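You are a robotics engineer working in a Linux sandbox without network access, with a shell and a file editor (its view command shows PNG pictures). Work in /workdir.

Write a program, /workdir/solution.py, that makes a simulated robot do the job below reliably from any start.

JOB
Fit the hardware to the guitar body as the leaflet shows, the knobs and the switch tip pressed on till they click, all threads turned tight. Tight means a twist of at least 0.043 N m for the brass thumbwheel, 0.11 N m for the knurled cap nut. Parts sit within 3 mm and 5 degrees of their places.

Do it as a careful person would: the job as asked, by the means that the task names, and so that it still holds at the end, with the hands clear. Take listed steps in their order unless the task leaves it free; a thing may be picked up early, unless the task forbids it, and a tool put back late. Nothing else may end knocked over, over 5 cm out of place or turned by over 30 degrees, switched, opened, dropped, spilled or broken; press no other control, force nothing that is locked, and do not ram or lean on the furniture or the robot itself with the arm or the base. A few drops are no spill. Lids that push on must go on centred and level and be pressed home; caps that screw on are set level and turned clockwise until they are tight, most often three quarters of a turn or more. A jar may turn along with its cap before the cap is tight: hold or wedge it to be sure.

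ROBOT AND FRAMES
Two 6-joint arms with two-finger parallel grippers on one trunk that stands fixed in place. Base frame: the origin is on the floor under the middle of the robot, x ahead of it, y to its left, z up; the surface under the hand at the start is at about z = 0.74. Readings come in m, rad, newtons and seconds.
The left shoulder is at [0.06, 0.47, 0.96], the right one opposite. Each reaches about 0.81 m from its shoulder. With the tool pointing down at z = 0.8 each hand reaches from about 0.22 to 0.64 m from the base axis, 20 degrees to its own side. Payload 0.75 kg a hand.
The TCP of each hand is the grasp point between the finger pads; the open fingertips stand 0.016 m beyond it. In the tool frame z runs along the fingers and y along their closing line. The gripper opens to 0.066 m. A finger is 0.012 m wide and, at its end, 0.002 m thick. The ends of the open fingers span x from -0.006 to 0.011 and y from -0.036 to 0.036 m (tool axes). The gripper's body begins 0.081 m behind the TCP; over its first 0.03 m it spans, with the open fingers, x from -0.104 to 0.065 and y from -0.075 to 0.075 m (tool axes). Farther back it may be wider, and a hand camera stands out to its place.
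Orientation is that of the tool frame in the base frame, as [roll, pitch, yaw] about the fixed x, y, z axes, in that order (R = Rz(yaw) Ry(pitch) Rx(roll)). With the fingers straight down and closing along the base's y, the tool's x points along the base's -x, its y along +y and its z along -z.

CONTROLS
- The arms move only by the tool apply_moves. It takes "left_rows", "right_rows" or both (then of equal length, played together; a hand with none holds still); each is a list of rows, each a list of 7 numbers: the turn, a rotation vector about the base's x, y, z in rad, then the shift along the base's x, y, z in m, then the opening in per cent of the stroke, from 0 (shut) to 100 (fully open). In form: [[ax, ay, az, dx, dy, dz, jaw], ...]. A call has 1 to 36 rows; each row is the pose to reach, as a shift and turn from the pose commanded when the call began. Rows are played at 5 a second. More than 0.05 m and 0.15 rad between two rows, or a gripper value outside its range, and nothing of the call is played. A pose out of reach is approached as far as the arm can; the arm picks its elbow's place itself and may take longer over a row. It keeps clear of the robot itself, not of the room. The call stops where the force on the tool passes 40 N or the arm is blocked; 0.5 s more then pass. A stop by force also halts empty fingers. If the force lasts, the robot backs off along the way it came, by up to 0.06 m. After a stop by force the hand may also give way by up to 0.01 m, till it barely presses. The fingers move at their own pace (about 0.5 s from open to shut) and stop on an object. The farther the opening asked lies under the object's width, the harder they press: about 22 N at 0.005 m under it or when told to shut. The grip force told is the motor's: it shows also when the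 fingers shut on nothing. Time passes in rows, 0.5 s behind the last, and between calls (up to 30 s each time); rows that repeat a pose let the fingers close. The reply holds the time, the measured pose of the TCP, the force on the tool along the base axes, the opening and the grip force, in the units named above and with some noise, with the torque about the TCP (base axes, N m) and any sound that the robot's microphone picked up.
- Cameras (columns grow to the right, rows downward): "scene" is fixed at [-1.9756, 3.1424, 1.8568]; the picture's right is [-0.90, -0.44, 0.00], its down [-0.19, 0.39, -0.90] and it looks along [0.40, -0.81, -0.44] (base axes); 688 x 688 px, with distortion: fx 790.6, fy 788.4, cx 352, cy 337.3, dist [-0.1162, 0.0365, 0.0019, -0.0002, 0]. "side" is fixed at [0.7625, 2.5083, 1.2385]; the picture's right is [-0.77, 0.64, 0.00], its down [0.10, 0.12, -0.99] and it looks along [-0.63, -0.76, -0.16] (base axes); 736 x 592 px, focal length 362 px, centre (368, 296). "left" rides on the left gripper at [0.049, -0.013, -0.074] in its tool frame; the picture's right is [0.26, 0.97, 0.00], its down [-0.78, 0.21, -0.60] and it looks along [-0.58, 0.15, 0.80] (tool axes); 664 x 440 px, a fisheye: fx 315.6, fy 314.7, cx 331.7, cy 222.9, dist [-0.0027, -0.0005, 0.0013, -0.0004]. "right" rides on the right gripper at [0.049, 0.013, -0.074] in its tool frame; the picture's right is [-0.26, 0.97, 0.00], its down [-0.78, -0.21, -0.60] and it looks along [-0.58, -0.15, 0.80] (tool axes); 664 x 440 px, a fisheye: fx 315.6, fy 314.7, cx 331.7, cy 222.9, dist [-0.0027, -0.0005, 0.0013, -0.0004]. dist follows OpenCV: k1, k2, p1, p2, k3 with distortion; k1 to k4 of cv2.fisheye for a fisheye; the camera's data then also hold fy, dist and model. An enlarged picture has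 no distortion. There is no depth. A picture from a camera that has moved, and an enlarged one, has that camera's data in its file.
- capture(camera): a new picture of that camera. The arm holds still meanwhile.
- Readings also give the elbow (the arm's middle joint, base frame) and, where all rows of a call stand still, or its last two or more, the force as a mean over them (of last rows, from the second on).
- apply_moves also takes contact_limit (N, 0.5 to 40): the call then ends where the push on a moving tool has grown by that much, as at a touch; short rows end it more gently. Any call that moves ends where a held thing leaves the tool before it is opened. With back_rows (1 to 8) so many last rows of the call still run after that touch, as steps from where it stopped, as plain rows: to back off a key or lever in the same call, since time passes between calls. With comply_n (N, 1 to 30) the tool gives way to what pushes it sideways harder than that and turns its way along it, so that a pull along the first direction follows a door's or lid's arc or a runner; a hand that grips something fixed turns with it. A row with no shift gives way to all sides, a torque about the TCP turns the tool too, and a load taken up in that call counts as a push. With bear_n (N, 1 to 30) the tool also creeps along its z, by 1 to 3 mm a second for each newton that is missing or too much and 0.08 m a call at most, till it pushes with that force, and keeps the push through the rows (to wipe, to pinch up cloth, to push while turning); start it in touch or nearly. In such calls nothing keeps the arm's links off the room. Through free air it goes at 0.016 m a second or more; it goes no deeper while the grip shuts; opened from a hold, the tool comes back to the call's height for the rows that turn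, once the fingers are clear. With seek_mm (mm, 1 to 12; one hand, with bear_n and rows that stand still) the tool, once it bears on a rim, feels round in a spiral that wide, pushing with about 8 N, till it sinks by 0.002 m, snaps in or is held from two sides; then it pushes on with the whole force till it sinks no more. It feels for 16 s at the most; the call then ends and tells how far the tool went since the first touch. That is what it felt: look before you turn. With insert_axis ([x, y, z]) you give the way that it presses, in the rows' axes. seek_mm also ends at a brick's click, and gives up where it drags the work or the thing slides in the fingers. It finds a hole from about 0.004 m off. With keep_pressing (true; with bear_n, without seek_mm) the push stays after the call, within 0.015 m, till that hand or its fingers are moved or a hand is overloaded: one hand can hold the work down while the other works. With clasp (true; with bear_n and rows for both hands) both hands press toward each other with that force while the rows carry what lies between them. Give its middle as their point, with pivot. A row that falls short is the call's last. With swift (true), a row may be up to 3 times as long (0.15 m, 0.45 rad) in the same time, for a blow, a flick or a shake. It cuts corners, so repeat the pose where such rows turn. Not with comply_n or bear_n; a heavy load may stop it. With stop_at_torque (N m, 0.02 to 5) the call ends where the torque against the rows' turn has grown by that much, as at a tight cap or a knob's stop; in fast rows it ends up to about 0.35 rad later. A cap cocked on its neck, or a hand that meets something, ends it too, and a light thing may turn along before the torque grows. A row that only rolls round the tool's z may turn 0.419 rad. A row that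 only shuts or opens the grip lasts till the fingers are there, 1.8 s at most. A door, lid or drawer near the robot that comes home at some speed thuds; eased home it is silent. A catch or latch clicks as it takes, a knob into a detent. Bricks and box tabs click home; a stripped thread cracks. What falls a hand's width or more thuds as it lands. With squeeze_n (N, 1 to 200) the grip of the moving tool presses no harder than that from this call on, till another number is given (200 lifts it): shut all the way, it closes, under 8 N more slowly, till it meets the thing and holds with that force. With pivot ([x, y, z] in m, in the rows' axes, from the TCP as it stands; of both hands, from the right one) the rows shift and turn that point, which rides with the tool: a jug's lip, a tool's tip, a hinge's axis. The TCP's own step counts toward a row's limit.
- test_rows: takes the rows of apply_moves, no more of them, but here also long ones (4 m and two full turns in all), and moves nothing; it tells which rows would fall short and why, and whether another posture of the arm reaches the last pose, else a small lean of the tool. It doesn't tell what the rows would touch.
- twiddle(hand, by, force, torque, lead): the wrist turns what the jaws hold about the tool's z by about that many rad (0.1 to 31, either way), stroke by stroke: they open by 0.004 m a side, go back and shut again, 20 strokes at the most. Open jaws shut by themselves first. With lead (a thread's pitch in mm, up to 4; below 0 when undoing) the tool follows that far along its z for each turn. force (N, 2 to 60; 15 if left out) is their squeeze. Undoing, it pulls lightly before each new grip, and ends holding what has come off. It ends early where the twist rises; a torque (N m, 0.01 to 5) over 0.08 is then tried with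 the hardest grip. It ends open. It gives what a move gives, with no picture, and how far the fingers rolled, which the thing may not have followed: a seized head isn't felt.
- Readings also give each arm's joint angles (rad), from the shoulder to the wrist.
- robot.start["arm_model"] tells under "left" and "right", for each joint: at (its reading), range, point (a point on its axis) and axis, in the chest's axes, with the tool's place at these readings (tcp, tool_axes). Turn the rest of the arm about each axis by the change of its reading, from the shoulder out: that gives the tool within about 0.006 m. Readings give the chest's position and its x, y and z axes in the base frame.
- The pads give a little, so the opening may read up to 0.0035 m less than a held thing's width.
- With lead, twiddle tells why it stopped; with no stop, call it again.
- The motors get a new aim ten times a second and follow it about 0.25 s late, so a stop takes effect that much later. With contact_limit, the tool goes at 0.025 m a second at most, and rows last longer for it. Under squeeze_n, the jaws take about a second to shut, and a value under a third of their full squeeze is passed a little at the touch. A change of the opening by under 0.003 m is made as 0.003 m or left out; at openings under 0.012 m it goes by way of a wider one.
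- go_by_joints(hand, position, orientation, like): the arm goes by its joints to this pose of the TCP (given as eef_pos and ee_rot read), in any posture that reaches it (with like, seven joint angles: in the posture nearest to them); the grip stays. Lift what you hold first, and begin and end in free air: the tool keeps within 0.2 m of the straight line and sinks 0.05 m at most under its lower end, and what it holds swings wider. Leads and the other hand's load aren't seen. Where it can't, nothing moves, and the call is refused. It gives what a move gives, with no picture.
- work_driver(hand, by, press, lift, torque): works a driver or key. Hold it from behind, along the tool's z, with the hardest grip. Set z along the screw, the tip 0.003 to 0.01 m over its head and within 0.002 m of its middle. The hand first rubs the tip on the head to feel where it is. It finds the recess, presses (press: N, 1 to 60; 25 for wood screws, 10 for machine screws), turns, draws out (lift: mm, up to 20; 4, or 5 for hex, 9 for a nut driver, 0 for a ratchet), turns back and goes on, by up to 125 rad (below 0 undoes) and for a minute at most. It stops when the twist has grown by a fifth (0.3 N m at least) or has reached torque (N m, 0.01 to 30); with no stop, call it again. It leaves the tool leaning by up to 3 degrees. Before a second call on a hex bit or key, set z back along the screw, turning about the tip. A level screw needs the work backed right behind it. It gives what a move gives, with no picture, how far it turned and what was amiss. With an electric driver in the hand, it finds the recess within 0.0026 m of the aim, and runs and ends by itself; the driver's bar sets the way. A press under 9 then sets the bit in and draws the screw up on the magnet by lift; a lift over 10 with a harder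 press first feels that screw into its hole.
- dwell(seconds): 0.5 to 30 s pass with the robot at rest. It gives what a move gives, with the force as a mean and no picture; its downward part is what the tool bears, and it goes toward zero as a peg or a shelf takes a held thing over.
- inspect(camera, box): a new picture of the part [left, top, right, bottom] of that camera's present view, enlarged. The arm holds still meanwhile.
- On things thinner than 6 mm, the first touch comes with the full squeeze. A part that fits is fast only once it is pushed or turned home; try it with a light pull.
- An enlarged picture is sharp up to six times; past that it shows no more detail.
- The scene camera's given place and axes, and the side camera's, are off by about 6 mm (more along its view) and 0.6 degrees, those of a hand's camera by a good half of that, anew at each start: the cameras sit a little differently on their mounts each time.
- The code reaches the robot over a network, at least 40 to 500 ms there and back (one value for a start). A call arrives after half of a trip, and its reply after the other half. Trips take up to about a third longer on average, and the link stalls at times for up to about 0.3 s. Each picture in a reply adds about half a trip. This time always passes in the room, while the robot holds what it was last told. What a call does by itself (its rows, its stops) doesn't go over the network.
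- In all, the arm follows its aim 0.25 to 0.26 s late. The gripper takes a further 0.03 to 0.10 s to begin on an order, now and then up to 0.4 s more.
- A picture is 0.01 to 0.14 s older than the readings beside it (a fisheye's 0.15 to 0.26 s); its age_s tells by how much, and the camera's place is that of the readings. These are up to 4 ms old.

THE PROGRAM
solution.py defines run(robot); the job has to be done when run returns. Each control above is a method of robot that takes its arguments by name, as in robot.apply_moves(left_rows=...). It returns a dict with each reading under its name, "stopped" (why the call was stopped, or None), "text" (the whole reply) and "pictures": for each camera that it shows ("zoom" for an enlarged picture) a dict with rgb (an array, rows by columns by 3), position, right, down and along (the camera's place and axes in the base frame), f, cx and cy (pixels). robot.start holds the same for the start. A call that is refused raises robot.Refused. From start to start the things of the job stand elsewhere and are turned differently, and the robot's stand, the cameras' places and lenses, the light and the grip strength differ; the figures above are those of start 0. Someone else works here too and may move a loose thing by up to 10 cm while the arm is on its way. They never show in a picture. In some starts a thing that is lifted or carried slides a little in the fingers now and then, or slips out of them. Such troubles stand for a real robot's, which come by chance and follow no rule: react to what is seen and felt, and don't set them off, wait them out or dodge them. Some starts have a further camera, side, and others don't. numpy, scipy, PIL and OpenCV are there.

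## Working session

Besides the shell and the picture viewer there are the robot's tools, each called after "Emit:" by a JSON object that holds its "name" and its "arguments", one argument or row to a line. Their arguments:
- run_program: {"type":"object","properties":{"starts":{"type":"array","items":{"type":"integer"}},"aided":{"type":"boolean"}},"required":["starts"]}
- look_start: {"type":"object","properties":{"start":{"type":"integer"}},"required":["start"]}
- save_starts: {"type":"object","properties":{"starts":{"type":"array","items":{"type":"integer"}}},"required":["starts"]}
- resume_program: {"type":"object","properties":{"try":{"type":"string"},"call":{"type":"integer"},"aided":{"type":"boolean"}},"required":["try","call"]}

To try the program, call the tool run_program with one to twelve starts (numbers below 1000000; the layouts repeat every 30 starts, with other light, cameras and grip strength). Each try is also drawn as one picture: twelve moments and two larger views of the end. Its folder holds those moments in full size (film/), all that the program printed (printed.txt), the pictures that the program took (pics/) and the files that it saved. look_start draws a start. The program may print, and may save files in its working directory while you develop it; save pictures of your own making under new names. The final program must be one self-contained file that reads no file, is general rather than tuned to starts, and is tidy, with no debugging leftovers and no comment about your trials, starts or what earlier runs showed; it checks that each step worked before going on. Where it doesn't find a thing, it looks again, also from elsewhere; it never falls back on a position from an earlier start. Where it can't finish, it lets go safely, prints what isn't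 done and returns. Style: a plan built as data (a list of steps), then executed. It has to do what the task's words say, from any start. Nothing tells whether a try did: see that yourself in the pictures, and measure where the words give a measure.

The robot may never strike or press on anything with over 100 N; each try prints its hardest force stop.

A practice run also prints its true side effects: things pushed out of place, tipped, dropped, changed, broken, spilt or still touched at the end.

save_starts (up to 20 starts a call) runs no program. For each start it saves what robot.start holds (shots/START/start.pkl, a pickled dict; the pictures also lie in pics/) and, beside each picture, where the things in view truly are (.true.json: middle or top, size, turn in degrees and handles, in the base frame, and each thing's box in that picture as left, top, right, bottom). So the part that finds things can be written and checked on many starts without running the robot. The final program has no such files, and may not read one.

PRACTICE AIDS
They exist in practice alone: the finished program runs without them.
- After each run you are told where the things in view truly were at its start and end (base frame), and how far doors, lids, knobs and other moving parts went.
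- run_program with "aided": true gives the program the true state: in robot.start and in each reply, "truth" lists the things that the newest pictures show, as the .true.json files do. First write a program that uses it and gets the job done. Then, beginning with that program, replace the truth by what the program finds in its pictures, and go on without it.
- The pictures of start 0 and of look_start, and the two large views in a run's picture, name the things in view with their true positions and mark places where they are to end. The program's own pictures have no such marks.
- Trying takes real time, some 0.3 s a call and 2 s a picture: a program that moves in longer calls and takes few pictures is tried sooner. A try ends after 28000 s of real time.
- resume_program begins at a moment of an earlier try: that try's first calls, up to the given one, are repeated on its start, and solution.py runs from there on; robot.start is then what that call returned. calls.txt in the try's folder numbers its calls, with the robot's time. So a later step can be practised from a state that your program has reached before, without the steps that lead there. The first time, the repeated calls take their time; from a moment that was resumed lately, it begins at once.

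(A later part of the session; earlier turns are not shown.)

```bash
cd /workdir; cat src/36_colour.py src/37_recognise.py src/40_kin.py src/50_arm.py
```

```text
# ---------------------------------------------------------------- colours
# A tone is the logarithm of green, of red over green and of blue over green, less the cloth's.

COLOURS = {"cloth": (0, 0, 0), "cream": (0.65, 0.28, -0.01), "chrome": (0.6, 0.245, 0.11),
           "black": (-0.58, 0.25, 0.125), "gold": (0.3, 0.46, -0.63), "board": (0.3, 0.44, -0.21),
           "body": (0.03, 0.66, -0.15), "flank": (-0.45, 0.81, -0.6)}
TONE_SCALE = np.array([0.3, 0.06, 0.06], np.float32)


def tones(rgb):
    red, green, blue = np.moveaxis(np.log(rgb + 4), -1, 0)
    return np.stack([green, red - green, blue - green], -1)


def cloth_tone(picture):
    """The tone of the cloth, which is the greenest thing on the table."""
    x, y = np.meshgrid(np.arange(0.22, 0.75, 0.01), np.arange(-0.55, 0.55, 0.01))
    seen, pixels = picture.sight(np.c_[x.ravel(), y.ravel(), np.full(x.size, TABLE_Z)])
    samples = tones(picture.colours(pixels[seen][None], cv2.GaussianBlur(picture.image, (0, 0), 1.5))[0])
    return np.median(samples[samples[:, 1] < np.percentile(samples[:, 1], 15) + 0.12], 0)


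def colour_shares(rgb, cloth):
    """For each of the COLOURS, how much every pixel looks like it."""
    scaled = (tones(rgb) - cloth) / TONE_SCALE
    likeness = np.array([1 / (1 + ((scaled - np.float32(tone) / TONE_SCALE) ** 2).sum(-1))
                         for tone in COLOURS.values()], np.float32)
    likeness *= likeness * likeness
    return dict(zip(COLOURS, likeness / likeness.sum(0)))


# ---------------------------------------------------------------- parts in close pictures

def colour_match(picture, part):
    """How much of what is in view of a part has its colours."""
    solid = part.solid[::3]
    seen, pixels = picture.sight(np.vstack([part.middle + share * (solid - part.middle)
                                            for share in (0.3, 0.55, 0.8)]))
    if not seen.any():
        return 0.0
    shares = colour_shares(picture.colours(pixels[seen][None])[0], picture.cloth)
    return float(sum(shares[colour] for colour in part.kind.colours).mean())


def refined(picture, part, spread, axes=np.eye(4), reaches=(6, 4, 3, 2, 1.5, 1)):
    """A part fitted to a picture. spread holds the doubts of its place and its turn in the given axes."""
    to_camera = inverse(picture.camera)
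    start = to_camera @ part.frame
    fit = fit_edges(picture, part.kind.edges, start, start, spread_of(*spread, to_camera @ axes),
                    reaches, faint=2.0)
    fixed = spread_of(0.01 * MM, 0.01 * DEG)
    outline, marks = (fit_edges(picture, edges_at, fit.frame, fit.frame, fixed, [1], faint)
                      for edges_at, faint in ((part.kind.outline, 2.0), (part.kind.marks, 3.5)))
    part = Part(part.kind, picture.camera @ fit.frame)
    part.merit = outline.share * min(1, outline.matched / 15)
    if marks.matched + marks.missed:
        part.merit += (0.6 if part.kind.round else 1.0) * (marks.share - 0.5)
    part.merit *= min(1, 0.2 + 2.5 * colour_match(picture, part))
    return part


def slid(picture, part, edges_at, reach):
    """A part moved, level and within reach, to where its edges fit a picture best."""
    seen = inverse(picture.camera) @ part.frame
    middle = carry(seen, part.kind.middle)
    swing, merit = best_shift(picture, edges_at(seen).seen_from(seen), reach / norm(middle), 6.0)
    eye, ray = picture.camera[:3, 3], picture.camera[:3, :3] @ swing @ middle
    shift = eye + ray * (part.middle[2] - eye[2]) / ray[2] - part.middle
    return Part(part.kind, pose(shift) @ part.frame, merit)


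def settled(picture, part, uneven=0.0):
    """A part fitted to a picture as resting on a floor, which may be uneven by some height."""
    rolls = part.kind.round and part.lying
    tilt = 15 * DEG if uneven else 3 * DEG if rolls else 0.7 * DEG
    part = refined(picture, part, ((4 * MM, 4 * MM, (0.7 if part.kind.round else 1.3) * MM + uneven / 2),
                                   (tilt, tilt, 12 * DEG if rolls else 4 * DEG)))
    part.merit -= 0.12 * bool(uneven)
    return part


def likelihood(part):
    return part.merit + 0.06 * (part.tilt < 5 * DEG)


def fits_near(picture, kind, near, floors, reach):
    """Parts of a kind fitted to a picture within reach of another part, resting on each of the floors."""
    trials = [Part(kind, kind.resting(near.middle, rotation, floors[0]))
              for rotation in kind.attitudes(yaw_of(near.frame), len(floors) > 1)]
    trials = ([slid(picture, trials[0], kind.outline, reach)]
              + sorted((slid(picture, trial, kind.edges, reach) for trial in trials),
                       key=lambda trial: -trial.merit - 1.0 * (trial.tilt < DEG))[:5])
    for trial in trials:
        ray = trial.middle - picture.camera[:3, 3]
        for floor in floors:
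            yield settled(picture, Part(kind, pose(ray * (floor - floors[0]) / ray[2]) @ trial.frame))
        if len(floors) > 1:
            yield settled(picture, trial, np.ptp(floors))


def readings(picture, guess, floors):
    """What may lie near a guess in a close picture, on one of the floors: the likeliest parts."""
    kinds = next(kinds for kinds in LOOKALIKES if guess.kind in kinds)
    found = [part for kind in kinds for part in fits_near(picture, kind, guess, floors, 10 * MM)]
    best = max(found, key=likelihood)
    if not best.kind.round and best.merit < 1.2:
        found += [part for near in [best] + best.shifted()
                  for part in fits_near(picture, guess.kind, near, floors, 5 * MM)]
    for part in found:
        part.merit -= 0.15 * (part.kind is not guess.kind and not part.kind.round)
    return sorted(found, key=likelihood)[::-1]


def agreed(pictures, parts):
    """The one of several parts that fits all the pictures best."""
    def checked(part):
        fits = [refined(picture, part, (1 * MM, 3 * DEG), reaches=(4, 3, 2, 1)) for picture in pictures]
        middle = np.mean([fit.middle for fit in fits], 0)
        step = np.mean([difference(fit.frame, part.frame) for fit in fits], 0)
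        scatter = max(norm(fit.middle - middle) for fit in fits)
        return Part(part.kind, nudged(part.frame, step), np.mean([fit.merit for fit in fits]) - 30 * scatter)

    return max(map(checked, parts), key=likelihood)


def in_hand(picture, part, tool):
    """A held part fitted to a picture, allowing for its having slid or swung in the fingers."""
    steady = refined(picture, part, ((1 * MM, 0.4 * MM, 1.3 * MM), np.array([0.7, 3, 0.7]) * DEG), tool)
    if steady.merit > (0.8 if part.kind.round else 1.1):
        return steady
    pinch = carry(tool, (PAD_X, 0, FINGER_TIP - 4 * MM))
    swung = [part.seen_from(pose(pinch) @ pose(rotation=turn(tool[:3, 1] * swing * DEG)) @ pose(-pinch))
             for swing in (0, 7, -7, 15, -15)]
    trials = [slid(picture, Part(trial.kind, raised(trial.frame, -drop * MM)), trial.kind.edges, 1.5 * MM)
              for trial in swung + part.shifted() for drop in (-3, 0, 3, 6)]
    moved = [refined(picture, trial, ((1.5 * MM, 0.4 * MM, 2.5 * MM), np.array([1, 6, 1]) * DEG), tool)
             for trial in sorted(trials, key=lambda trial: -trial.merit)[:3]]
    return max([steady] + moved, key=lambda fit: fit.merit + 0.1 * (fit is steady))


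# ---------------------------------------------------------------- arm kinematics

MOVING_JOINTS = [0, 1, 3, 4, 5, 6]


class Chain:
    """The six joints of an arm, from the model that the robot gives at the start."""

    def __init__(self, model, chest):
        def column(name):
            return np.array(model[name], float)[MOVING_JOINTS]
        self.at, self.limits, self.axes = column("at"), column("range"), unit(column("axis"))
        self.points = carry(chest, column("point"))
        self.axes = self.axes @ chest[:3, :3].T
        self.tool = chest @ pose(model["tcp"], Rotation.from_matrix(np.transpose(model["tool_axes"])).as_matrix())
        self.shoulder = self.points[1]

    def links(self, joints):
        """The tool's pose, and every joint's axis and a point on it."""
        frame, axes, points = np.eye(4), np.zeros((6, 3)), np.zeros((6, 3))
        for i in range(6):
            axes[i], points[i] = frame[:3, :3] @ self.axes[i], carry(frame, self.points[i])
            rotation = turn(self.axes[i] * (joints[i] - self.at[i]))
            frame = frame @ pose(self.points[i] - rotation @ self.points[i], rotation)
        return frame @ self.tool, axes, points

    def forward(self, joints):
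        return self.links(joints)[0]

    def jacobian(self, joints):
        tool, axes, points = self.links(joints)
        return np.c_[np.cross(axes, tool[:3, 3] - points), axes].T

    def solve(self, target, joints):
        """Joint angles for a pose, from rough ones and heedless of limits, and how far they miss it."""
        joints = np.array(joints, float)
        for _ in range(50):
            miss = difference(target, self.forward(joints))
            if abs(miss).max() < 1e-6:
                break
            slope = self.jacobian(joints)
            step = np.linalg.solve(slope.T @ slope + 1e-6 * np.eye(6), slope.T @ miss)
            joints += step * min(1, 0.3 / abs(step).max())
            joints[:3] = np.clip(joints[:3], *self.limits[:3].T)
        return joints, float(abs(miss).max())

    def allows(self, joints, margin=0.0):
        return bool(np.all((joints > self.limits[:, 0] + margin) & (joints < self.limits[:, 1] - margin)))


# ---------------------------------------------------------------- moving an arm

STROKE = 66 * MM
UPPER_ARM, FOREARM, WRIST_LENGTH = 0.306, 0.3, 0.2
LOWEST_ELBOW = 0.053
JOINT_MARGIN = np.array([0.1, 0.015, 0.1, 0.1, 0.1, 0.1])
TRAVEL_WRIST_Z = 1.09
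FRICTION_LAG = np.array([4.8, 12.8, 7.0, 2.2, 1.6, 5.2]) * 1e-3
STIFFNESS = np.array([50, 265, 225, 20, 50, 10])     # of the joints, in N m for each rad
READY_JOINTS = np.array([0.0, 0.3, 1.4, 0.0, 1.4, 0.0])


def rows_between(start, end):
    """Poses from one command to the next in steps that a row may take."""
    step = difference(end, start)
    only_rolls = norm(step[:3]) < 0.2 * MM and angle_between(start[:3, 2], end[:3, 2]) < 0.002
    count = int(max(norm(step[:3]) / 0.048, norm(step[3:]) / (0.41 if only_rolls else 0.145))) + 1
    return [nudged(start, step * (i + 1) / count) for i in range(count)]


class Arm:
    """One arm. Its poses are true ones, as far as the learnt joint errors tell them."""

    def __init__(self, robot, side):
        self.robot, self.side = robot, side
        self.mirror = 1 if side == "right" else -1
        start = robot.start
        self.chain = Chain(start["arm_model"][side],
                           pose(start["chest position"], np.transpose(start["chest axes"])))
        self.errors = np.array([0, 5, -17, 0, 0, 0, 0, 0, 0]) * 1e-3
        self.bias = np.zeros(6)
        self.jaw = STROKE
        self.command, self.held, self.cloth = None, None, None
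        self.heard = ""
        self.note(start)
        data = start["pictures"][side]
        self.lens = Lens(data)
        axes = Rotation.from_matrix(np.transpose([data["right"], data["down"], data["along"]]))
        self.mount = inverse(self.reading) @ pose(data["position"], axes.as_matrix())

    def note(self, reply):
        """Take in the readings of a reply."""
        def read(name):
            return np.array(reply[f"{self.side}_{name}"], float)
        self.reply = reply
        self.reading = pose(read("eef_pos"), Rotation.from_euler("xyz", read("ee_rot")).as_matrix())
        self.joints = self.chain.solve(self.reading, read("joint angles")[MOVING_JOINTS])[0]
        self.width, self.force = float(read("gripper_width")), read("ft_force")
        self.heard += "".join(line for line in reply["text"].splitlines() if "heard" in line)
        return reply

    @property
    def clicked(self):
        return "snap" in self.heard or "click" in self.heard

    def tool_with(self, errors):
        return pose(errors[6:]) @ self.chain.forward(self.joints + errors[:6])

    @property
    def tool(self):
        return self.tool_with(self.errors)

    @property
    def camera(self):
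        return self.tool @ self.mount

    @property
    def shoulder(self):
        return self.chain.shoulder + self.errors[6:]

    def bearing(self, place):
        """The azimuth of a place from the shoulder."""
        return float(np.arctan2(*(place[:2] - self.shoulder[:2])[::-1]))

    def spare_reach(self, target):
        """How much farther out the wrist could go than a pose needs it to."""
        wrist = carry(target, -WRIST_LENGTH * Z) - self.shoulder
        elbow = max(LOWEST_ELBOW, wrist[2] * UPPER_ARM / (UPPER_ARM + FOREARM))
        spans = np.array([UPPER_ARM, FOREARM]) ** 2 - np.array([elbow, wrist[2] - elbow]) ** 2
        return np.sqrt(np.maximum(spans, 0)).sum() - norm(wrist[:2])

    def reaches(self, target, spare=0.0):
        """Whether the arm gets down to a pose with some reach and travel of each joint to spare."""
        high = self.joints_for(self.above(target)) if self.spare_reach(target) > spare else None
        low = None if high is None else self.joints_for(target, high)
        return low is not None and self.chain.allows(np.array([high, low]), JOINT_MARGIN)

    def fingertips_at(self, place, azimuth):
        """The most upright pose with reach to spare that has the fingertips at a place."""
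        tools = [leaning(place, lean * DEG, azimuth) @ pose((-4 * MM, 0, -FINGER_TIP))
                 for lean in (0, 10, 20, 30)]
        return next((tool for tool in tools if self.reaches(tool, 15 * MM)), tools[-1])

    def drawn_in(self, target, spare=3 * MM):
        """A pose moved level toward the shoulder as far as it lies out of reach."""
        wrist = carry(target, -WRIST_LENGTH * Z) - self.shoulder
        return pose(unit(wrist * (1, 1, 0)) * min(0, self.spare_reach(target) - spare)) @ target

    def above(self, target):
        """The pose over a target from which the hand can swing about without touching anything."""
        lift = TRAVEL_WRIST_Z - carry(target, -WRIST_LENGTH * Z)[2]
        return self.drawn_in(raised(target, max(0, lift)))

    def joints_for(self, target, near=None):
        """The joint readings at which the tool is at the target, or None if it is out of reach.

        Of the wrist's two postures it takes the one nearer to the given readings."""
        if self.spare_reach(target) < -2 * MM:
            return None
        rough = self.seed(target) if near is None else near + self.errors[:6]
        joints, miss = self.chain.solve(pose(-self.errors[6:]) @ target, rough)
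        if abs(wrap(joints[3] - rough[3])) > np.pi / 2:
            joints[3:] = joints[3] + np.pi, -joints[4], joints[5] + np.pi
        middle = np.zeros(6) if near is None else rough
        return middle + wrap(joints - middle) - self.errors[:6] if miss < 1e-4 else None

    def seed(self, target):
        """Rough joint angles for a pose, with the elbow up and the wrist not flipped."""
        wrist = carry(target, -WRIST_LENGTH * Z) - self.chain.shoulder
        joints = READY_JOINTS.copy()
        joints[0] = np.arctan2(wrist[1], wrist[0])
        joints[5] = np.clip(wrap(joints[0] - np.arctan2(-target[0, 1], target[1, 1])), -3, 3)
        return joints

    def sag(self, joints):
        """How far gravity bends each joint away from its command."""
        tool, axes, points = self.chain.links(joints)
        elbow, wrist, hand = ((np.cross(place - points, -Z) * axes).sum(1)
                              for place in (points[2], points[4], carry(tool, -0.09 * Z)))
        return np.array([0, 6 + 59 * elbow[1] - 33 * wrist[1] + 36 * hand[1],
                         43 * wrist[2] - 4 * hand[2] - 0.8, 95 * hand[3], 64 * hand[4], 0]) * 1e-3

    def aim(self, joints, direction):
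        """The command that brings the joints to these readings when they come in a direction."""
        return self.chain.forward(joints - self.sag(joints) - self.bias + FRICTION_LAG * direction)

    def jump(self, target):
        """Go to a pose by the joints. This also makes the commanded pose known again."""
        joints = self.joints_for(target)
        if joints is None:
            raise Trouble(f"the {self.side} hand can't reach a pose")
        joints = np.clip(joints, *(self.chain.limits + (0.02, -0.02)).T)
        self.bias[:] = 0
        command = self.aim(joints, np.clip((joints - self.joints) / 0.004, -1, 1))
        try:
            self.note(self.robot.go_by_joints(
                hand=self.side, position=command[:3, 3].tolist(),
                orientation=Rotation.from_matrix(command[:3, :3]).as_euler("xyz").tolist(),
                like=np.insert(joints, 2, 0.0).tolist()))
            self.command = None if self.reply["stopped"] else command
            self.check_hold()
        except self.robot.Refused:
            count = int(abs(joints - self.joints).max() / 0.1) + 1
            self.play([self.aim(between, 0) for between in np.linspace(self.joints, joints, count + 1)[1:]])
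        if self.reply["stopped"]:
            raise Trouble(f"the {self.side} hand was stopped on its way")

    def play(self, commands, **options):
        """Play commanded poses as rows, in as many calls as that takes."""
        if self.command is None:
            self.command = self.aim(self.joints, 0)
        commands = [row for pair in zip([self.command] + commands, commands) for row in rows_between(*pair)]
        for first in range(0, len(commands), 36):
            part = commands[first:first + 36]
            steps = [difference(command, self.command) for command in part]
            rows = [[*map(float, step[3:]), *map(float, step[:3]), 100 * self.jaw / STROKE]
                    for step in steps]
            self.note(self.robot.apply_moves(**{f"{self.side}_rows": rows}, **options))
            self.command = None if self.reply["stopped"] else part[-1]
            self.check_hold()
            if self.reply["stopped"]:
                break
        return self.reply

    def check_hold(self):
        if self.held and self.width < 2 * self.held.kind.half_width - 6 * MM:
            name, self.held = self.held.kind.name, None
            raise Trouble(f"the {name} slipped out of the fingers")

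    def follow(self, targets, hold=1, keen=None, roughly=False, press=0.0, **options):
        """Pass through poses, a row each, making up for sag and friction, and pressing down with a force.

        Friction is made up for in full where a joint turns by keen or more in a row. Going roughly,
        the wrist's joints turn evenly through its stretched pose, where they would else whirl round."""
        joints = [self.joints]
        for target in [self.drawn_in(target, -1 * MM) for target in targets[:-1]] + targets[-1:]:
            joints.append(self.joints_for(target, joints[-1]))
            if joints[-1] is None:
                raise Trouble(f"the {self.side} hand can't follow a way")
        joints = np.array(joints)
        if roughly and (abs(joints[:, 4]).min() < 0.15 or np.ptp(joints[:, 3]) > 0.6):
            end = self.joints_for(targets[-1], self.joints)
            joints[:, 3:] = np.linspace(self.joints[3:], (joints[-1] if end is None else end)[3:], len(joints))
        if not self.chain.allows(joints[1:], -0.03):
            raise Trouble(f"a joint of the {self.side} arm is at its end")
        directions = np.clip(np.diff(joints, axis=0) / (keen or 0.002 / len(targets)), -1, 1)
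        strain = -press * self.chain.jacobian(joints[-1])[2] / STIFFNESS
        commands = [self.aim(*pair) for pair in zip(joints[1:] + strain, directions)]
        self.play(commands + commands[-1:] * hold, **options)

    def move(self, target, step=25 * MM, hold=1, **options):
        """Go straight to a pose. Returns what is still missing."""
        start = self.tool
        way = difference(target, start)
        count = int(max(norm(way[:3]) / step, norm(way[3:]) / (4 * step))) + 1
        self.follow([nudged(start, way * (i + 1) / count) for i in range(count)], hold, **options)
        return difference(target, self.tool)

    def travel(self, target):
        """Go to a pose in free air: straight if it is near, else over the top of everything."""
        way = difference(target, self.tool)
        if norm(way[:2]) > 0.03 or norm(way[3:]) > 0.3:
            self.rise()
            self.jump(self.above(target))
        if norm(difference(target, self.tool)[:3]) > 8 * MM:
            self.move(target, roughly=True)
        else:
            self.rest()

    def rise(self):
        if self.above(self.tool)[2, 3] > self.tool[2, 3] + 12 * MM:
            self.move(self.above(self.tool), 35 * MM, hold=0, roughly=True)

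    def settle(self, target, sideways=1 * MM, height=1.5 * MM, step=12 * MM, tries=7):
        """Move to a pose in free air and repeat that until the readings agree with it or it is blocked."""
        for leniency in 1.2 ** np.arange(tries):
            miss = self.move(target, step)
            if self.reply["stopped"] or miss[2] < -9 * MM:
                break
            self.bias += 0.3 * np.clip(self.joints - self.joints_for(target, self.joints), -0.01, 0.01)
            if norm(miss[:2]) < leniency * sideways and abs(miss[2]) < leniency * height:
                break
        return miss

    def grip(self, width, rows=4, **options):
        """Set the opening while the arm rests in the middle of its friction."""
        self.jaw = width
        return self.play([self.aim(self.joints, 0)] * rows, **options)

    def holds_fast(self):
        """Whether the held part resists a light pull."""
        height = self.tool[2, 3]
        self.move(raised(self.tool, 5.5 * MM), 3 * MM)
        return self.tool[2, 3] - height < 2.3 * MM

    def rest(self, seconds=0.5):
        return self.note(self.robot.dwell(seconds=seconds))

    def look(self, points=None):
        """A picture from the hand's camera, enlarged to the given points if there are any."""
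        if points is None:
            data = self.robot.capture(camera=self.side)["pictures"][self.side]
        else:
            pixels = self.lens.pixels(carry(inverse(self.camera), points))
            half = np.clip(np.ptp(pixels, axis=0).max() / 2 + 6, 50, 219)
            middle = np.clip((pixels.min(0) + pixels.max(0)) / 2, half, self.lens.size - half)
            box = [int(v) for v in np.r_[middle - half, middle + half]]
            data = self.robot.inspect(camera=self.side, box=box)["pictures"]["zoom"]
        return self.picture(data)

    def picture(self, data):
        fingers = [carry(inverse(self.mount), solid) for solid in finger_solids(self.width)]
        return Picture(data, self.camera, fingers, self.cloth)
```

```bash
cd /workdir; cat src/55_chart.py src/60_world.py src/65_scene.py src/70_grasp.py
```

```text
# ---------------------------------------------------------------- the table from above

CELL = 2 * MM
GRID_X, GRID_Y = np.meshgrid(np.arange(0.12, 0.92, CELL), np.arange(-0.74, 0.74, CELL), indexing="ij")
GRID_CORNER = np.array([GRID_X[0, 0], GRID_Y[0, 0]])
CORNERS = np.array([(1, 1), (-1, 1), (-1, -1), (1, -1)])
BOARD_OUTLINE = CORNERS * (72, 58) * MM
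BOARD_HEIGHT = 10 * MM
IN_ZONE = (abs(GRID_Y) < 0.62) & (GRID_X > 0.16) & (GRID_X < 0.9)


def cells_of(points):
    """Row and column of the cells under points, kept within the grid."""
    index = np.round((np.asarray(points)[..., :2] - GRID_CORNER) / CELL).astype(int)
    return tuple(np.moveaxis(np.clip(index, 0, np.array(GRID_X.shape) - 1), -1, 0))


def painted(layer, polygon, value=1, corner=GRID_CORNER):
    """Fill a polygon on a layer whose first cell lies at the corner."""
    points = np.round((polygon[:, 1::-1] - corner[::-1]) / CELL * 16).astype(np.int32)
    return cv2.fillPoly(layer, [points], value, shift=4)


def footprint(polygon, margin=0.0):
    return grown(painted(np.zeros(GRID_X.shape, np.uint8), polygon), margin) > 0


def grown(layer, margin):
    size = 2 * int(round(margin / CELL)) + 1
    return cv2.dilate(layer, cv2.getStructuringElement(cv2.MORPH_ELLIPSE, (size, size)))


def shadow(solid):
    """The outline of a convex solid from above."""
    return solid[cv2.convexHull(np.float32(solid[:, :2]), returnPoints=False).ravel(), :2]


def placed(outline, frame):
    return outline @ frame[:2, :2].T + frame[:2, 3]


class Chart:
    """How much of each colour pictures show at each cell, at the heights given for the cells."""

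    def __init__(self, pictures, heights):
        points = np.stack(np.broadcast_arrays(GRID_X, GRID_Y, heights), -1).reshape(-1, 3)
        total = np.zeros(GRID_X.shape, np.float32)
        self.shares = {colour: total.copy() for colour in COLOURS}
        for picture in pictures:
            seen, pixels = picture.sight(points)
            distance = np.linalg.norm(points - picture.camera[:3, 3], axis=1)
            weight = np.float32(seen * (0.3 / distance) ** 6).reshape(total.shape)
            total += weight
            smooth = cv2.GaussianBlur(picture.image, (0, 0), 0.7)
            for colour, share in colour_shares(smooth, picture.cloth).items():
                self.shares[colour] += weight * picture.colours(pixels.reshape(*total.shape, 2), share)
        self.seen = total > 0.01
        for share in self.shares.values():
            share *= self.seen / (total + 1e-9)

    def matches(self, colours, outline, yaws, free, gap, stride=1, seen=0.8):
        """Places on free cells where colours fill an outline and end there: rows of merit, x, y, yaw."""
        layer = np.dstack([sum(self.shares[colour] for colour in colours), np.float32(self.seen)])
        blur = max(3, int(np.ptp(outline, axis=0).min() / 3 / CELL))
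        likely = free & (cv2.blur(layer[..., 0], (blur, blur)) > 0.3)
        centres = np.argwhere(likely[::stride, ::stride])[:30000] * stride
        if not len(centres):
            return np.zeros((0, 4))
        count = int((np.linalg.norm(outline, axis=1).max() + gap) / CELL) + 5
        inside = painted(np.zeros((2 * count + 1,) * 2, np.uint8), outline, 1, np.full(2, -count * CELL))
        probes = [np.argwhere(mask) - count
                  for mask in (inside, grown(inside, gap + 6 * MM) - grown(inside, gap))]
        probes = [np.random.default_rng(0).permutation(cells)[:160 * stride] for cells in probes]
        merits = []
        for yaw in yaws:
            means = []
            for cells, least in zip(probes, (seen, seen / 2)):
                spots = np.float32(centres[:, None] + placed(cells, flat_pose(0, 0, 0, yaw)))
                share, known = cv2.remap(layer, spots[..., 1], spots[..., 0], cv2.INTER_NEAREST).mean(1).T
                means.append(share / np.maximum(known, least))
            merits.append(means[0] - means[1])
        rows = np.c_[np.max(merits, 0), GRID_CORNER + CELL * centres, np.take(yaws, np.argmax(merits, 0))]
        return rows[np.argsort(-rows[:, 0])]

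    def parts(self, floor, free, shallow):
        """The parts on the free cells, big ones first. Black ones are looked for on shallow cells only."""
        found, free = [], free.copy()
        for kinds in LOOKALIKES:
            cells = free & shallow if kinds[0].colours == ["black"] else free
            rows = [(*row, kind) for kind in kinds for row in self.matches(
                kind.colours, shadow(kind.solid), [0] if kind.round else around(60)[:30], cells,
                kind.height / 5)]
            for merit, x, y, yaw, kind in sorted(rows, key=lambda row: -row[0]):
                if merit > (0.3 if kind.round else 0.5) and free[cells_of((x, y))]:
                    part = Part(kind, flat_pose(x, y, floor[cells_of((x, y))], yaw), merit)
                    if kind.crest:
                        yellow = self.shares["gold"] + self.shares["board"] + self.shares["cream"]
                        saddles = yellow[footprint(shadow(part.solid))].mean()
                        part.kind = BRIDGE if saddles > 0.15 else TAILPIECE
                    found.append(part)
                    free &= ~footprint(shadow(part.solid), 3 * MM + kind.height / 3)
        return found

    def foreign(self, known):
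        """The cells of things that are too big or too far out to be parts, apart from known ones."""
        strange = np.uint8((self.shares["cloth"] < 0.3) & ~known)
        strange = cv2.morphologyEx(strange, cv2.MORPH_OPEN, np.ones((7, 7), np.uint8))
        _, labels, sizes, _ = cv2.connectedComponentsWithStats(strange)
        big = sizes[labels, cv2.CC_STAT_AREA] * CELL ** 2 > 0.015
        return (strange > 0) & (big | np.isin(labels, labels[~IN_ZONE]))


# ---------------------------------------------------------------- where the guitar and the hands are

JOINT_DOUBT = np.array([13, 5, 8, 40, 18, 45, 3, 3, 2]) * 1e-3
TOOL_DOUBT = spread_of(0.8 * MM, 0.3 * DEG)


def guitar_stamps(stride):
    """For each yaw, a coarse pattern that is positive on the body's wood and negative beside it."""
    count = int(0.27 / CELL / stride) * stride
    corner = np.full(2, -count * CELL)
    stamp = painted(np.zeros((2 * count + 1,) * 2, np.float32), BODY_OUTLINE, 1, corner)
    stamp = 2 * stamp - grown(stamp, 30 * MM)
    for place in CAVITIES.values():
        painted(stamp, place[:2] + CAVITY_HALF * CORNERS, -4, corner)
    stamp = cv2.blur(stamp, (stride, stride))
    return [(yaw, cv2.warpAffine(stamp, cv2.getRotationMatrix2D((count, count), yaw / DEG, 1),
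                                 stamp.shape)[::stride, ::stride]) for yaw in around(72)]


def guitar_guesses(picture, stride=4):
    """Rough places of the guitar, each with its pose in the camera frame, the likeliest first.

    They allow for the camera being tilted from where it is thought to be."""
    shares = colour_shares(cv2.GaussianBlur(picture.image, (0, 0), 1.5), picture.cloth)
    wood = 2 * shares["body"] + shares["flank"] - 1
    x, y = GRID_X[::stride, ::stride], GRID_Y[::stride, ::stride]
    cells = np.c_[x.ravel(), y.ravel(), np.full(x.size, TABLE_Z + BODY_HEIGHT)]
    stamps, guesses = guitar_stamps(stride), []
    for tilt in product(np.array([-4, 0, 4]) * DEG, np.array([-5, -2.5, 0, 2.5, 5]) * DEG):
        camera = nudged(picture.camera, np.r_[0, 0, 0, tilt, 0])
        seen, pixels = picture.sight(carry(picture.camera @ inverse(camera), cells))
        layer = picture.colours(pixels.reshape(*x.shape, 2), wood) * seen.reshape(x.shape)
        for yaw, stamp in stamps:
            merits = cv2.filter2D(layer, -1, stamp, borderType=cv2.BORDER_CONSTANT)
            place = np.r_[cells[merits.argmax(), :2], yaw]
            guesses.append((merits.max(), place, inverse(camera) @ Tracker.frame_at(place)))
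    return [guess[1:] for guess in sorted(guesses, key=lambda guess: -guess[0])]


class Tracker:
    """A Kalman filter for the guitar's place and both arms' joint errors, fed by pictures."""

    def __init__(self, arms):
        self.arms = arms
        self.place = np.zeros(3)
        self.spread = np.diag(np.r_[np.ones(3), JOINT_DOUBT, JOINT_DOUBT] ** 2)
        self.fitted = []

    @staticmethod
    def frame_at(place):
        return flat_pose(place[0], place[1], TABLE_Z + BODY_HEIGHT, place[2])

    @property
    def guitar(self):
        return self.frame_at(self.place)

    def loosen(self, shift, angle):
        """Allow for the guitar having moved by about this much."""
        self.spread[:3, :3] += np.diag([shift, shift, angle]) ** 2

    def restart(self, place):
        """Forget where the guitar was, for a rough new place."""
        self.place = np.array(place, float)
        self.spread[:3], self.spread[:, :3] = 0, 0
        self.loosen(20 * MM, 5 * DEG)

    def forecast(self, arm):
        """The guitar's expected pose in an arm's camera, its slope in the state and its spread."""
        first = 3 + 9 * self.arms.index(arm)

        def seen(step):
            tool = nudged(arm.tool_with(arm.errors + step[3:12]), step[12:])
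            return inverse(tool @ arm.mount) @ self.frame_at(self.place + step[:3])

        expected = seen(np.zeros(18))
        slopes = np.array([difference(seen(1e-5 * e), expected) for e in np.eye(18)]).T / 1e-5
        slope = np.zeros((6, 21))
        slope[:, :3], slope[:, first:first + 9] = slopes[:, :3], slopes[:, 3:12]
        spread = slope @ self.spread @ slope.T + slopes[:, 12:] @ TOOL_DOUBT @ slopes[:, 12:].T
        return expected, slope, spread

    def edges(self, frame):
        return guitar_edges(frame, self.fitted)

    def observe(self, arm, picture, guess=None):
        """Find the guitar in a picture. Returns its pose as this arm sees it now, or None."""
        expected, slope, spread = self.forecast(arm)
        span = 2.5 * np.sqrt(np.trace(spread[:2, :2]) / 2) / norm(expected[:3, 3])
        if guess is None:
            fit = lock_on(picture, self.edges, expected, expected, spread,
                          np.clip(span, 1.5 * DEG, 7.5 * DEG))
        else:
            fit = lock_on(picture, self.edges, guess, expected, spread, 3 * DEG)
        if fit.share < 0.62 or fit.matched < (15 if span < 2 * DEG else 30):
            return None
        gain = self.spread @ slope.T @ np.linalg.inv(spread)
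        step = gain @ difference(fit.frame, expected)
        left = np.linalg.inv(np.linalg.inv(spread) + fit.information)
        self.spread -= gain @ (spread - left) @ gain.T
        self.place += step[:3]
        for i, other in enumerate(self.arms):
            other.errors += step[3 + 9 * i:12 + 9 * i]
        return arm.camera @ fit.frame


# ---------------------------------------------------------------- what lies where

PEGS = np.array([(x, y, 0) for x in (-45, 0, 45) for y in (-30, 0, 30) if x or y]) * MM
PEG_RADIUS, PEG_HEIGHT = 7 * MM, 6 * MM
NEAR_DECK = (GRID_X < 0.22) & (abs(GRID_Y) < 0.35)     # the deck on which the arms stand
DECK_Z = 0.845


def cylinder(foot, radius, height):
    return np.vstack([circle(foot + Z * z, radius, around(12)) for z in (0, height)])


class Scene:
    """The guitar with its fitted parts, the peg board, the loose parts and what else is in the way."""

    def __init__(self, tracker):
        self.tracker = tracker
        self.board = None
        self.loose = []
        self.foreign = np.zeros(GRID_X.shape, bool)

    @property
    def guitar(self):
        return self.tracker.guitar

    def floor(self):
        """The height at each cell of what a part would rest on."""
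        floor = np.full(GRID_X.shape, TABLE_Z)
        if self.board is not None:
            floor[footprint(placed(BOARD_OUTLINE, self.board))] = TABLE_Z + BOARD_HEIGHT
        floor[footprint(placed(BODY_OUTLINE, self.guitar))] = TABLE_Z + BODY_HEIGHT
        return floor - self.cavities(-2 * MM) * CAVITY_DEPTH

    def cavities(self, margin):
        return np.any([footprint(placed(place[:2] + (CAVITY_HALF + margin) * CORNERS, self.guitar))
                       for place in CAVITIES.values()], 0)

    def pegs(self):
        return [] if self.board is None else list(carry(raised(self.board, BOARD_HEIGHT), PEGS))

    def fixtures(self):
        """Convex solids of all that stands on the guitar."""
        solids = [cylinder(pin.place, pin.base_radius, pin.base_height) for pin in PINS.values()]
        solids += [solid for pin in PINS.values() for solid in pin_solids(pin)]
        return [carry(self.guitar, solid) for solid in solids + [part.envelope for part in self.tracker.fitted]]

    def heights(self, without=None):
        """The height at each cell of the highest thing there."""
        heights = self.floor()
        solids = [part.envelope for part in self.loose if part is not without] + self.fixtures()
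        solids += [cylinder(peg, PEG_RADIUS, PEG_HEIGHT) for peg in self.pegs()]
        for solid in sorted(solids, key=lambda solid: solid[:, 2].max()):
            painted(heights, shadow(solid), solid[:, 2].max())
        return np.maximum(heights, self.foreign * np.where(NEAR_DECK, DECK_Z, TABLE_Z + 0.3))

    def floors_at(self, part):
        """The heights that a part near this place may rest on, the likeliest first."""
        floor = self.floor()
        under = footprint(shadow(part.solid), 2 * MM)
        floors = [floor[cells_of(part.middle)], *np.unique(floor[under])]
        for peg in self.pegs():
            if norm((peg - part.middle)[:2]) < PEG_RADIUS + part.kind.half_length:
                floors.insert(0 if part.kind is WHEEL else len(floors), peg[2] + PEG_HEIGHT)
        floors += [solid[:, 2].max() for solid in self.fixtures() if (footprint(shadow(solid)) & under).any()][:1]
        foot = part.solid[:, 2].min()
        if foot > floors[0] + 3 * MM and min(abs(foot - floors)) > 1.5 * MM:
            floors.insert(0, foot)
        return list(dict.fromkeys(floors))

    def in_fitted(self, part):
        """Whether a part would lie within one that is fitted already."""
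        solids = [carry(self.guitar, fitted.solid) for fitted in self.tracker.fitted]
        return any(part.middle[2] < solid[:, 2].max() and footprint(shadow(solid))[cells_of(part.middle)]
                   for solid in solids)

    def forget(self, place):
        """Strike out the loose parts at a place."""
        self.loose = [part for part in self.loose if norm((part.middle - place)[:2]) > 12 * MM]

    def update(self, pictures, complete=False):
        """Take in wide pictures. Complete ones show the whole table."""
        body = footprint(placed(BODY_OUTLINE, self.guitar))
        chart = Chart(pictures, TABLE_Z + BOARD_HEIGHT + body * BODY_HEIGHT)
        for merit, x, y, yaw in chart.matches(["board"], BOARD_OUTLINE, around(120)[:60],
                                              IN_ZONE & ~body, 2 * MM, 2, 0.9)[:1]:
            if merit > 0.7:
                self.board = flat_pose(x, y, TABLE_Z, yaw)
        floor = self.floor()
        if complete:
            self.foreign = chart.foreign(grown(np.uint8(floor > TABLE_Z), 20 * MM) > 0)
        free = IN_ZONE & ~(body & (grown(np.uint8(~body), 18 * MM) > 0))
        free &= grown(np.uint8(self.foreign), 8 * MM) == 0
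        for solid in self.fixtures():
            free &= ~footprint(shadow(solid), 9 * MM)
        found = chart.parts(floor, free, ~self.cavities(12 * MM))
        unseen = grown(np.uint8(~chart.seen), 8 * MM)
        self.loose = found + [old for old in self.loose if unseen[cells_of(old.middle)] and all(
            norm((old.middle - new.middle)[:2]) > old.kind.half_length + 5 * MM for new in found)]


# ---------------------------------------------------------------- choosing grasps

HOVER = 28 * MM
LEANS = np.array([-37, -25, -15, -8, 0, 8, 15, 22, 29, 36, 43, 50]) * DEG
FINGERTIP_CORNERS = np.array([(-1, 0, 15), (9, 0, 15)]) * MM
FINGER_BACK = np.array([10.3, 0, 8]) * MM
RAKE_OPENING, RAKE_WAY = 6 * MM, 55 * MM


@dataclass
class Grasp:
    """A lean, an azimuth relative to the part's heading and an offset along it toward the wrist."""
    lean: float
    twist: float
    offset: float = 0.0
    pad_x: float = PAD_X

    def askew(self, part):
        """By how much the closing fingers will turn the part."""
        return 0.0 if part.all_round else wrap(2 * self.twist) / 2

    def opening(self, part):
        return part.width + 14 * MM + 0.03 * abs(self.askew(part))

    def pinch(self, part):
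        along = turn(Z * (part.heading + self.twist - self.askew(part))) @ X
        return part.middle - self.offset * along

    def tool(self, part):
        point, bottom = self.pinch(part), part.solid[:, 2].min()
        if part.lying:
            tips = max(bottom + 1.2 * MM, point[2] - 6 * MM)
        else:
            tips = point[2] - part.kind.middle[2] + part.kind.grip_height
            point[2] = tips + 4 * MM
        tool = leaning(point, self.lean, part.heading + self.twist) @ pose((-self.pad_x, 0, -FINGER_TIP))
        return tool @ pose(Z * (carry(tool, FINGERTIP_CORNERS)[:, 2].min() - tips) / np.cos(self.lean))

    def held(self, part, tool):
        """The part in the frame of a tool that has shut on it, and so centred it and turned it square."""
        held = part.seen_from(inverse(tool))
        pinch = carry(inverse(tool), self.pinch(part))
        if part.kind.round:
            square = turn_onto(held.frame[:3, 2], held.frame[:3, 2] * (1, 0, 1))
        else:
            across = held.frame[:3, 2 if part.lying else 1]
            square = turn_onto(across, Y * np.sign(across[1]))
        return held.seen_from(pose(pinch * (1, 0, 1), square) @ pose(-pinch))


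def grasps_of(part):
    """All grasps of a part, each with a cost that is the higher the less sure it is."""
    if part.all_round:
        shapes = [(twist, 0, 0) for twist in around(24)]
    elif part.kind.round:
        shapes = [(end + skew * DEG, 0, abs(skew) / 15) for end in (0, np.pi) for skew in (0, 15, -15)]
    else:
        shapes = [(end + skew * DEG, offset * MM, offset / 15 + abs(skew) / 12)
                  for end in (0, np.pi) for skew in (0, 15, -15, 30, -30, 42, -42) for offset in (0, 8, 19, 30)]
    return [(cost + abs(lean) * (2 if lean > 0 else 2.5), Grasp(lean, twist, offset))
            for twist, offset, cost in shapes for lean in LEANS]


class Room:
    """The heights of the things on the table, for trying out poses of a hand."""

    def __init__(self, heights):
        self.heights = np.float32(heights)
        self.for_fingers = grown(self.heights, 2 * MM)
        self.surely_solid = -grown(-self.heights, 2 * MM) - 4 * MM
        self.for_body = grown(self.heights, 10 * MM) + 6 * MM

    def crowding(self, tool, *widths):
        """How many points of the fingers might touch something; infinite if the hand is sure to."""
        body = carry(tool, BODY_POINTS)
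        fingers = carry(tool, np.vstack([finger_points(width) for width in widths]))
        if (body[:, 2] < self.for_body[cells_of(body)]).any() or (
                fingers[:, 2] < self.surely_solid[cells_of(fingers)]).any():
            return np.inf
        return np.clip((self.for_fingers[cells_of(fingers)] - fingers[:, 2]) / (3 * MM), 0, 1).sum()

    def hover(self, tool):
        """The lowest pose over a tool pose at which the wide open fingers are clear of everything."""
        lifts = HOVER + np.arange(9) * 8 * MM
        return raised(tool, next((lift for lift in lifts if self.crowding(
            raised(tool, lift - 8 * MM), STROKE, STROKE / 2) < 1), lifts[-1]))

    def grasps(self, arm, part, failed=(), wanted=lambda grasp: True):
        """The grasps of a part that an arm may reach, best first. failed holds tool poses to shun."""
        ranked = []
        for cost, grasp in grasps_of(part):
            tool = grasp.tool(part) if wanted(grasp) else None
            if tool is not None and arm.spare_reach(tool) > 2 * MM:
                cost += 0.06 * self.crowding(tool, part.width, grasp.opening(part))
                cost += 0.15 * abs(wrap(part.heading + grasp.twist - arm.bearing(part.middle)))
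                cost += 0.6 * np.clip(1 - arm.spare_reach(tool) / (12 * MM), 0, 1)
                cost += sum(0.8 for other in failed if norm(difference(other, tool) * (25, 25, 0, 1, 1, 1)) < 0.6)
                ranked.append((cost, grasp))
        return (grasp for cost, grasp in sorted(ranked, key=lambda pair: pair[0])
                if cost < np.inf and arm.reaches(grasp.tool(part)))

    def spins(self, arm, held, seat):
        """The turns about a seat's upright at which an arm can put a held part there, best first."""
        ranked = []
        for spin in around(24 if held.kind.round else 2):
            tool = seat @ flat_pose(0, 0, 0, spin) @ inverse(held.frame)
            if arm.spare_reach(raised(tool, 15 * MM)) > 6 * MM:
                width = 2 * held.kind.half_width
                cost = 0.2 * self.crowding(raised(tool, 2 * MM), width, width + 8 * MM)
                cost += abs(wrap(np.arctan2(-tool[0, 1], tool[1, 1]) - arm.bearing(seat[:3, 3])))
                ranked.append((cost, spin, tool))
        return (spin for cost, spin, tool in sorted(ranked, key=lambda entry: entry[0])
                if cost < 4 and arm.reaches(tool))

    def spots(self, arm, kind, shunned):
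        """Bare places, handy for an arm, where a part can be put down, best first."""
        bare = np.uint8((self.heights < TABLE_Z + MM) & ~shunned)
        space = cv2.distanceTransform(bare, cv2.DIST_L2, 5) * CELL - kind.half_length
        cost = np.hypot(GRID_X - 0.43, GRID_Y + 0.4 * arm.mirror) + 4 * np.maximum(0, 45 * MM - space)
        cost[space < 15 * MM] = np.inf
        for _ in range(6):
            cell = np.unravel_index(cost.argmin(), cost.shape)
            if cost[cell] < np.inf:
                yield np.array([GRID_X[cell], GRID_Y[cell], TABLE_Z])
            cost[np.hypot(GRID_X - GRID_X[cell], GRID_Y - GRID_Y[cell]) < 0.05] = np.inf

    def put_down(self, arm, held, lean, shunned):
        """A tool pose with the given lean that puts a held part on a bare place, or None."""
        def awkwardness(twist):
            part = held.seen_from(leaning((0, 0, 0), lean, twist))
            if held.kind.round:
                return 0.3 * abs(twist) + part.lying * abs(wrap(part.heading - np.pi))
            return 0.3 * abs(twist) + abs(wrap(2 * part.heading)) / 2

        for spot in self.spots(arm, held.kind, shunned):
            for twist in sorted(np.arange(-6, 7) * 0.4, key=awkwardness):
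                rotation = (leaning(spot, lean, arm.bearing(spot) + twist) @ held.frame)[:3, :3]
                tool = held.kind.resting(spot, rotation, TABLE_Z) @ inverse(held.frame)
                tool = raised(tool, max(0, TABLE_Z + MM - carry(tool, FINGERTIP_CORNERS)[:, 2].min()))
                if self.crowding(tool, 2 * held.kind.half_width + 10 * MM) < 1 and arm.reaches(tool, 8 * MM):
                    return tool
        return None

    def rake(self, arm, part):
        """A tool pose with the backs of the fingertips on a part's far edge, to drag it nearer; or None."""
        for lean in LEANS[-4:]:
            for twist in (0, 0.25, -0.25):
                azimuth = arm.bearing(part.middle) + twist
                ahead, along = turn(Z * azimuth) @ X, part.frame[:3, 0] * (not part.kind.round)
                end = part.middle - along * np.copysign(0.8 * part.kind.half_length, along @ ahead)
                edge = end + ahead * part.width / 2 / max(0.5, norm(np.cross(along, ahead)), part.kind.round)
                tool = leaning((*edge[:2], part.solid[:, 2].max()), lean, azimuth) @ pose(-FINGER_BACK)
                if arm.reaches(tool, 2 * MM) and all(
                        self.crowding(pose(-ahead * way) @ tool, RAKE_OPENING) < 3
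                        for way in (0, RAKE_WAY / 2, RAKE_WAY)):
                    return tool
        return None


def righting_lean(part, grasp):
    """The lean at which a grasp puts a part down a quarter turn nearer to upright, if it can."""
    if not part.kind.round or part.tilt < 50 * DEG:
        return None
    swing = np.sign(np.cos(grasp.twist)) if part.lying else -np.sign(grasp.lean)
    lean = np.clip(grasp.lean + swing * np.pi / 2, LEANS[0], LEANS[-1])
    return lean if abs(lean - grasp.lean) > 75 * DEG else None
```

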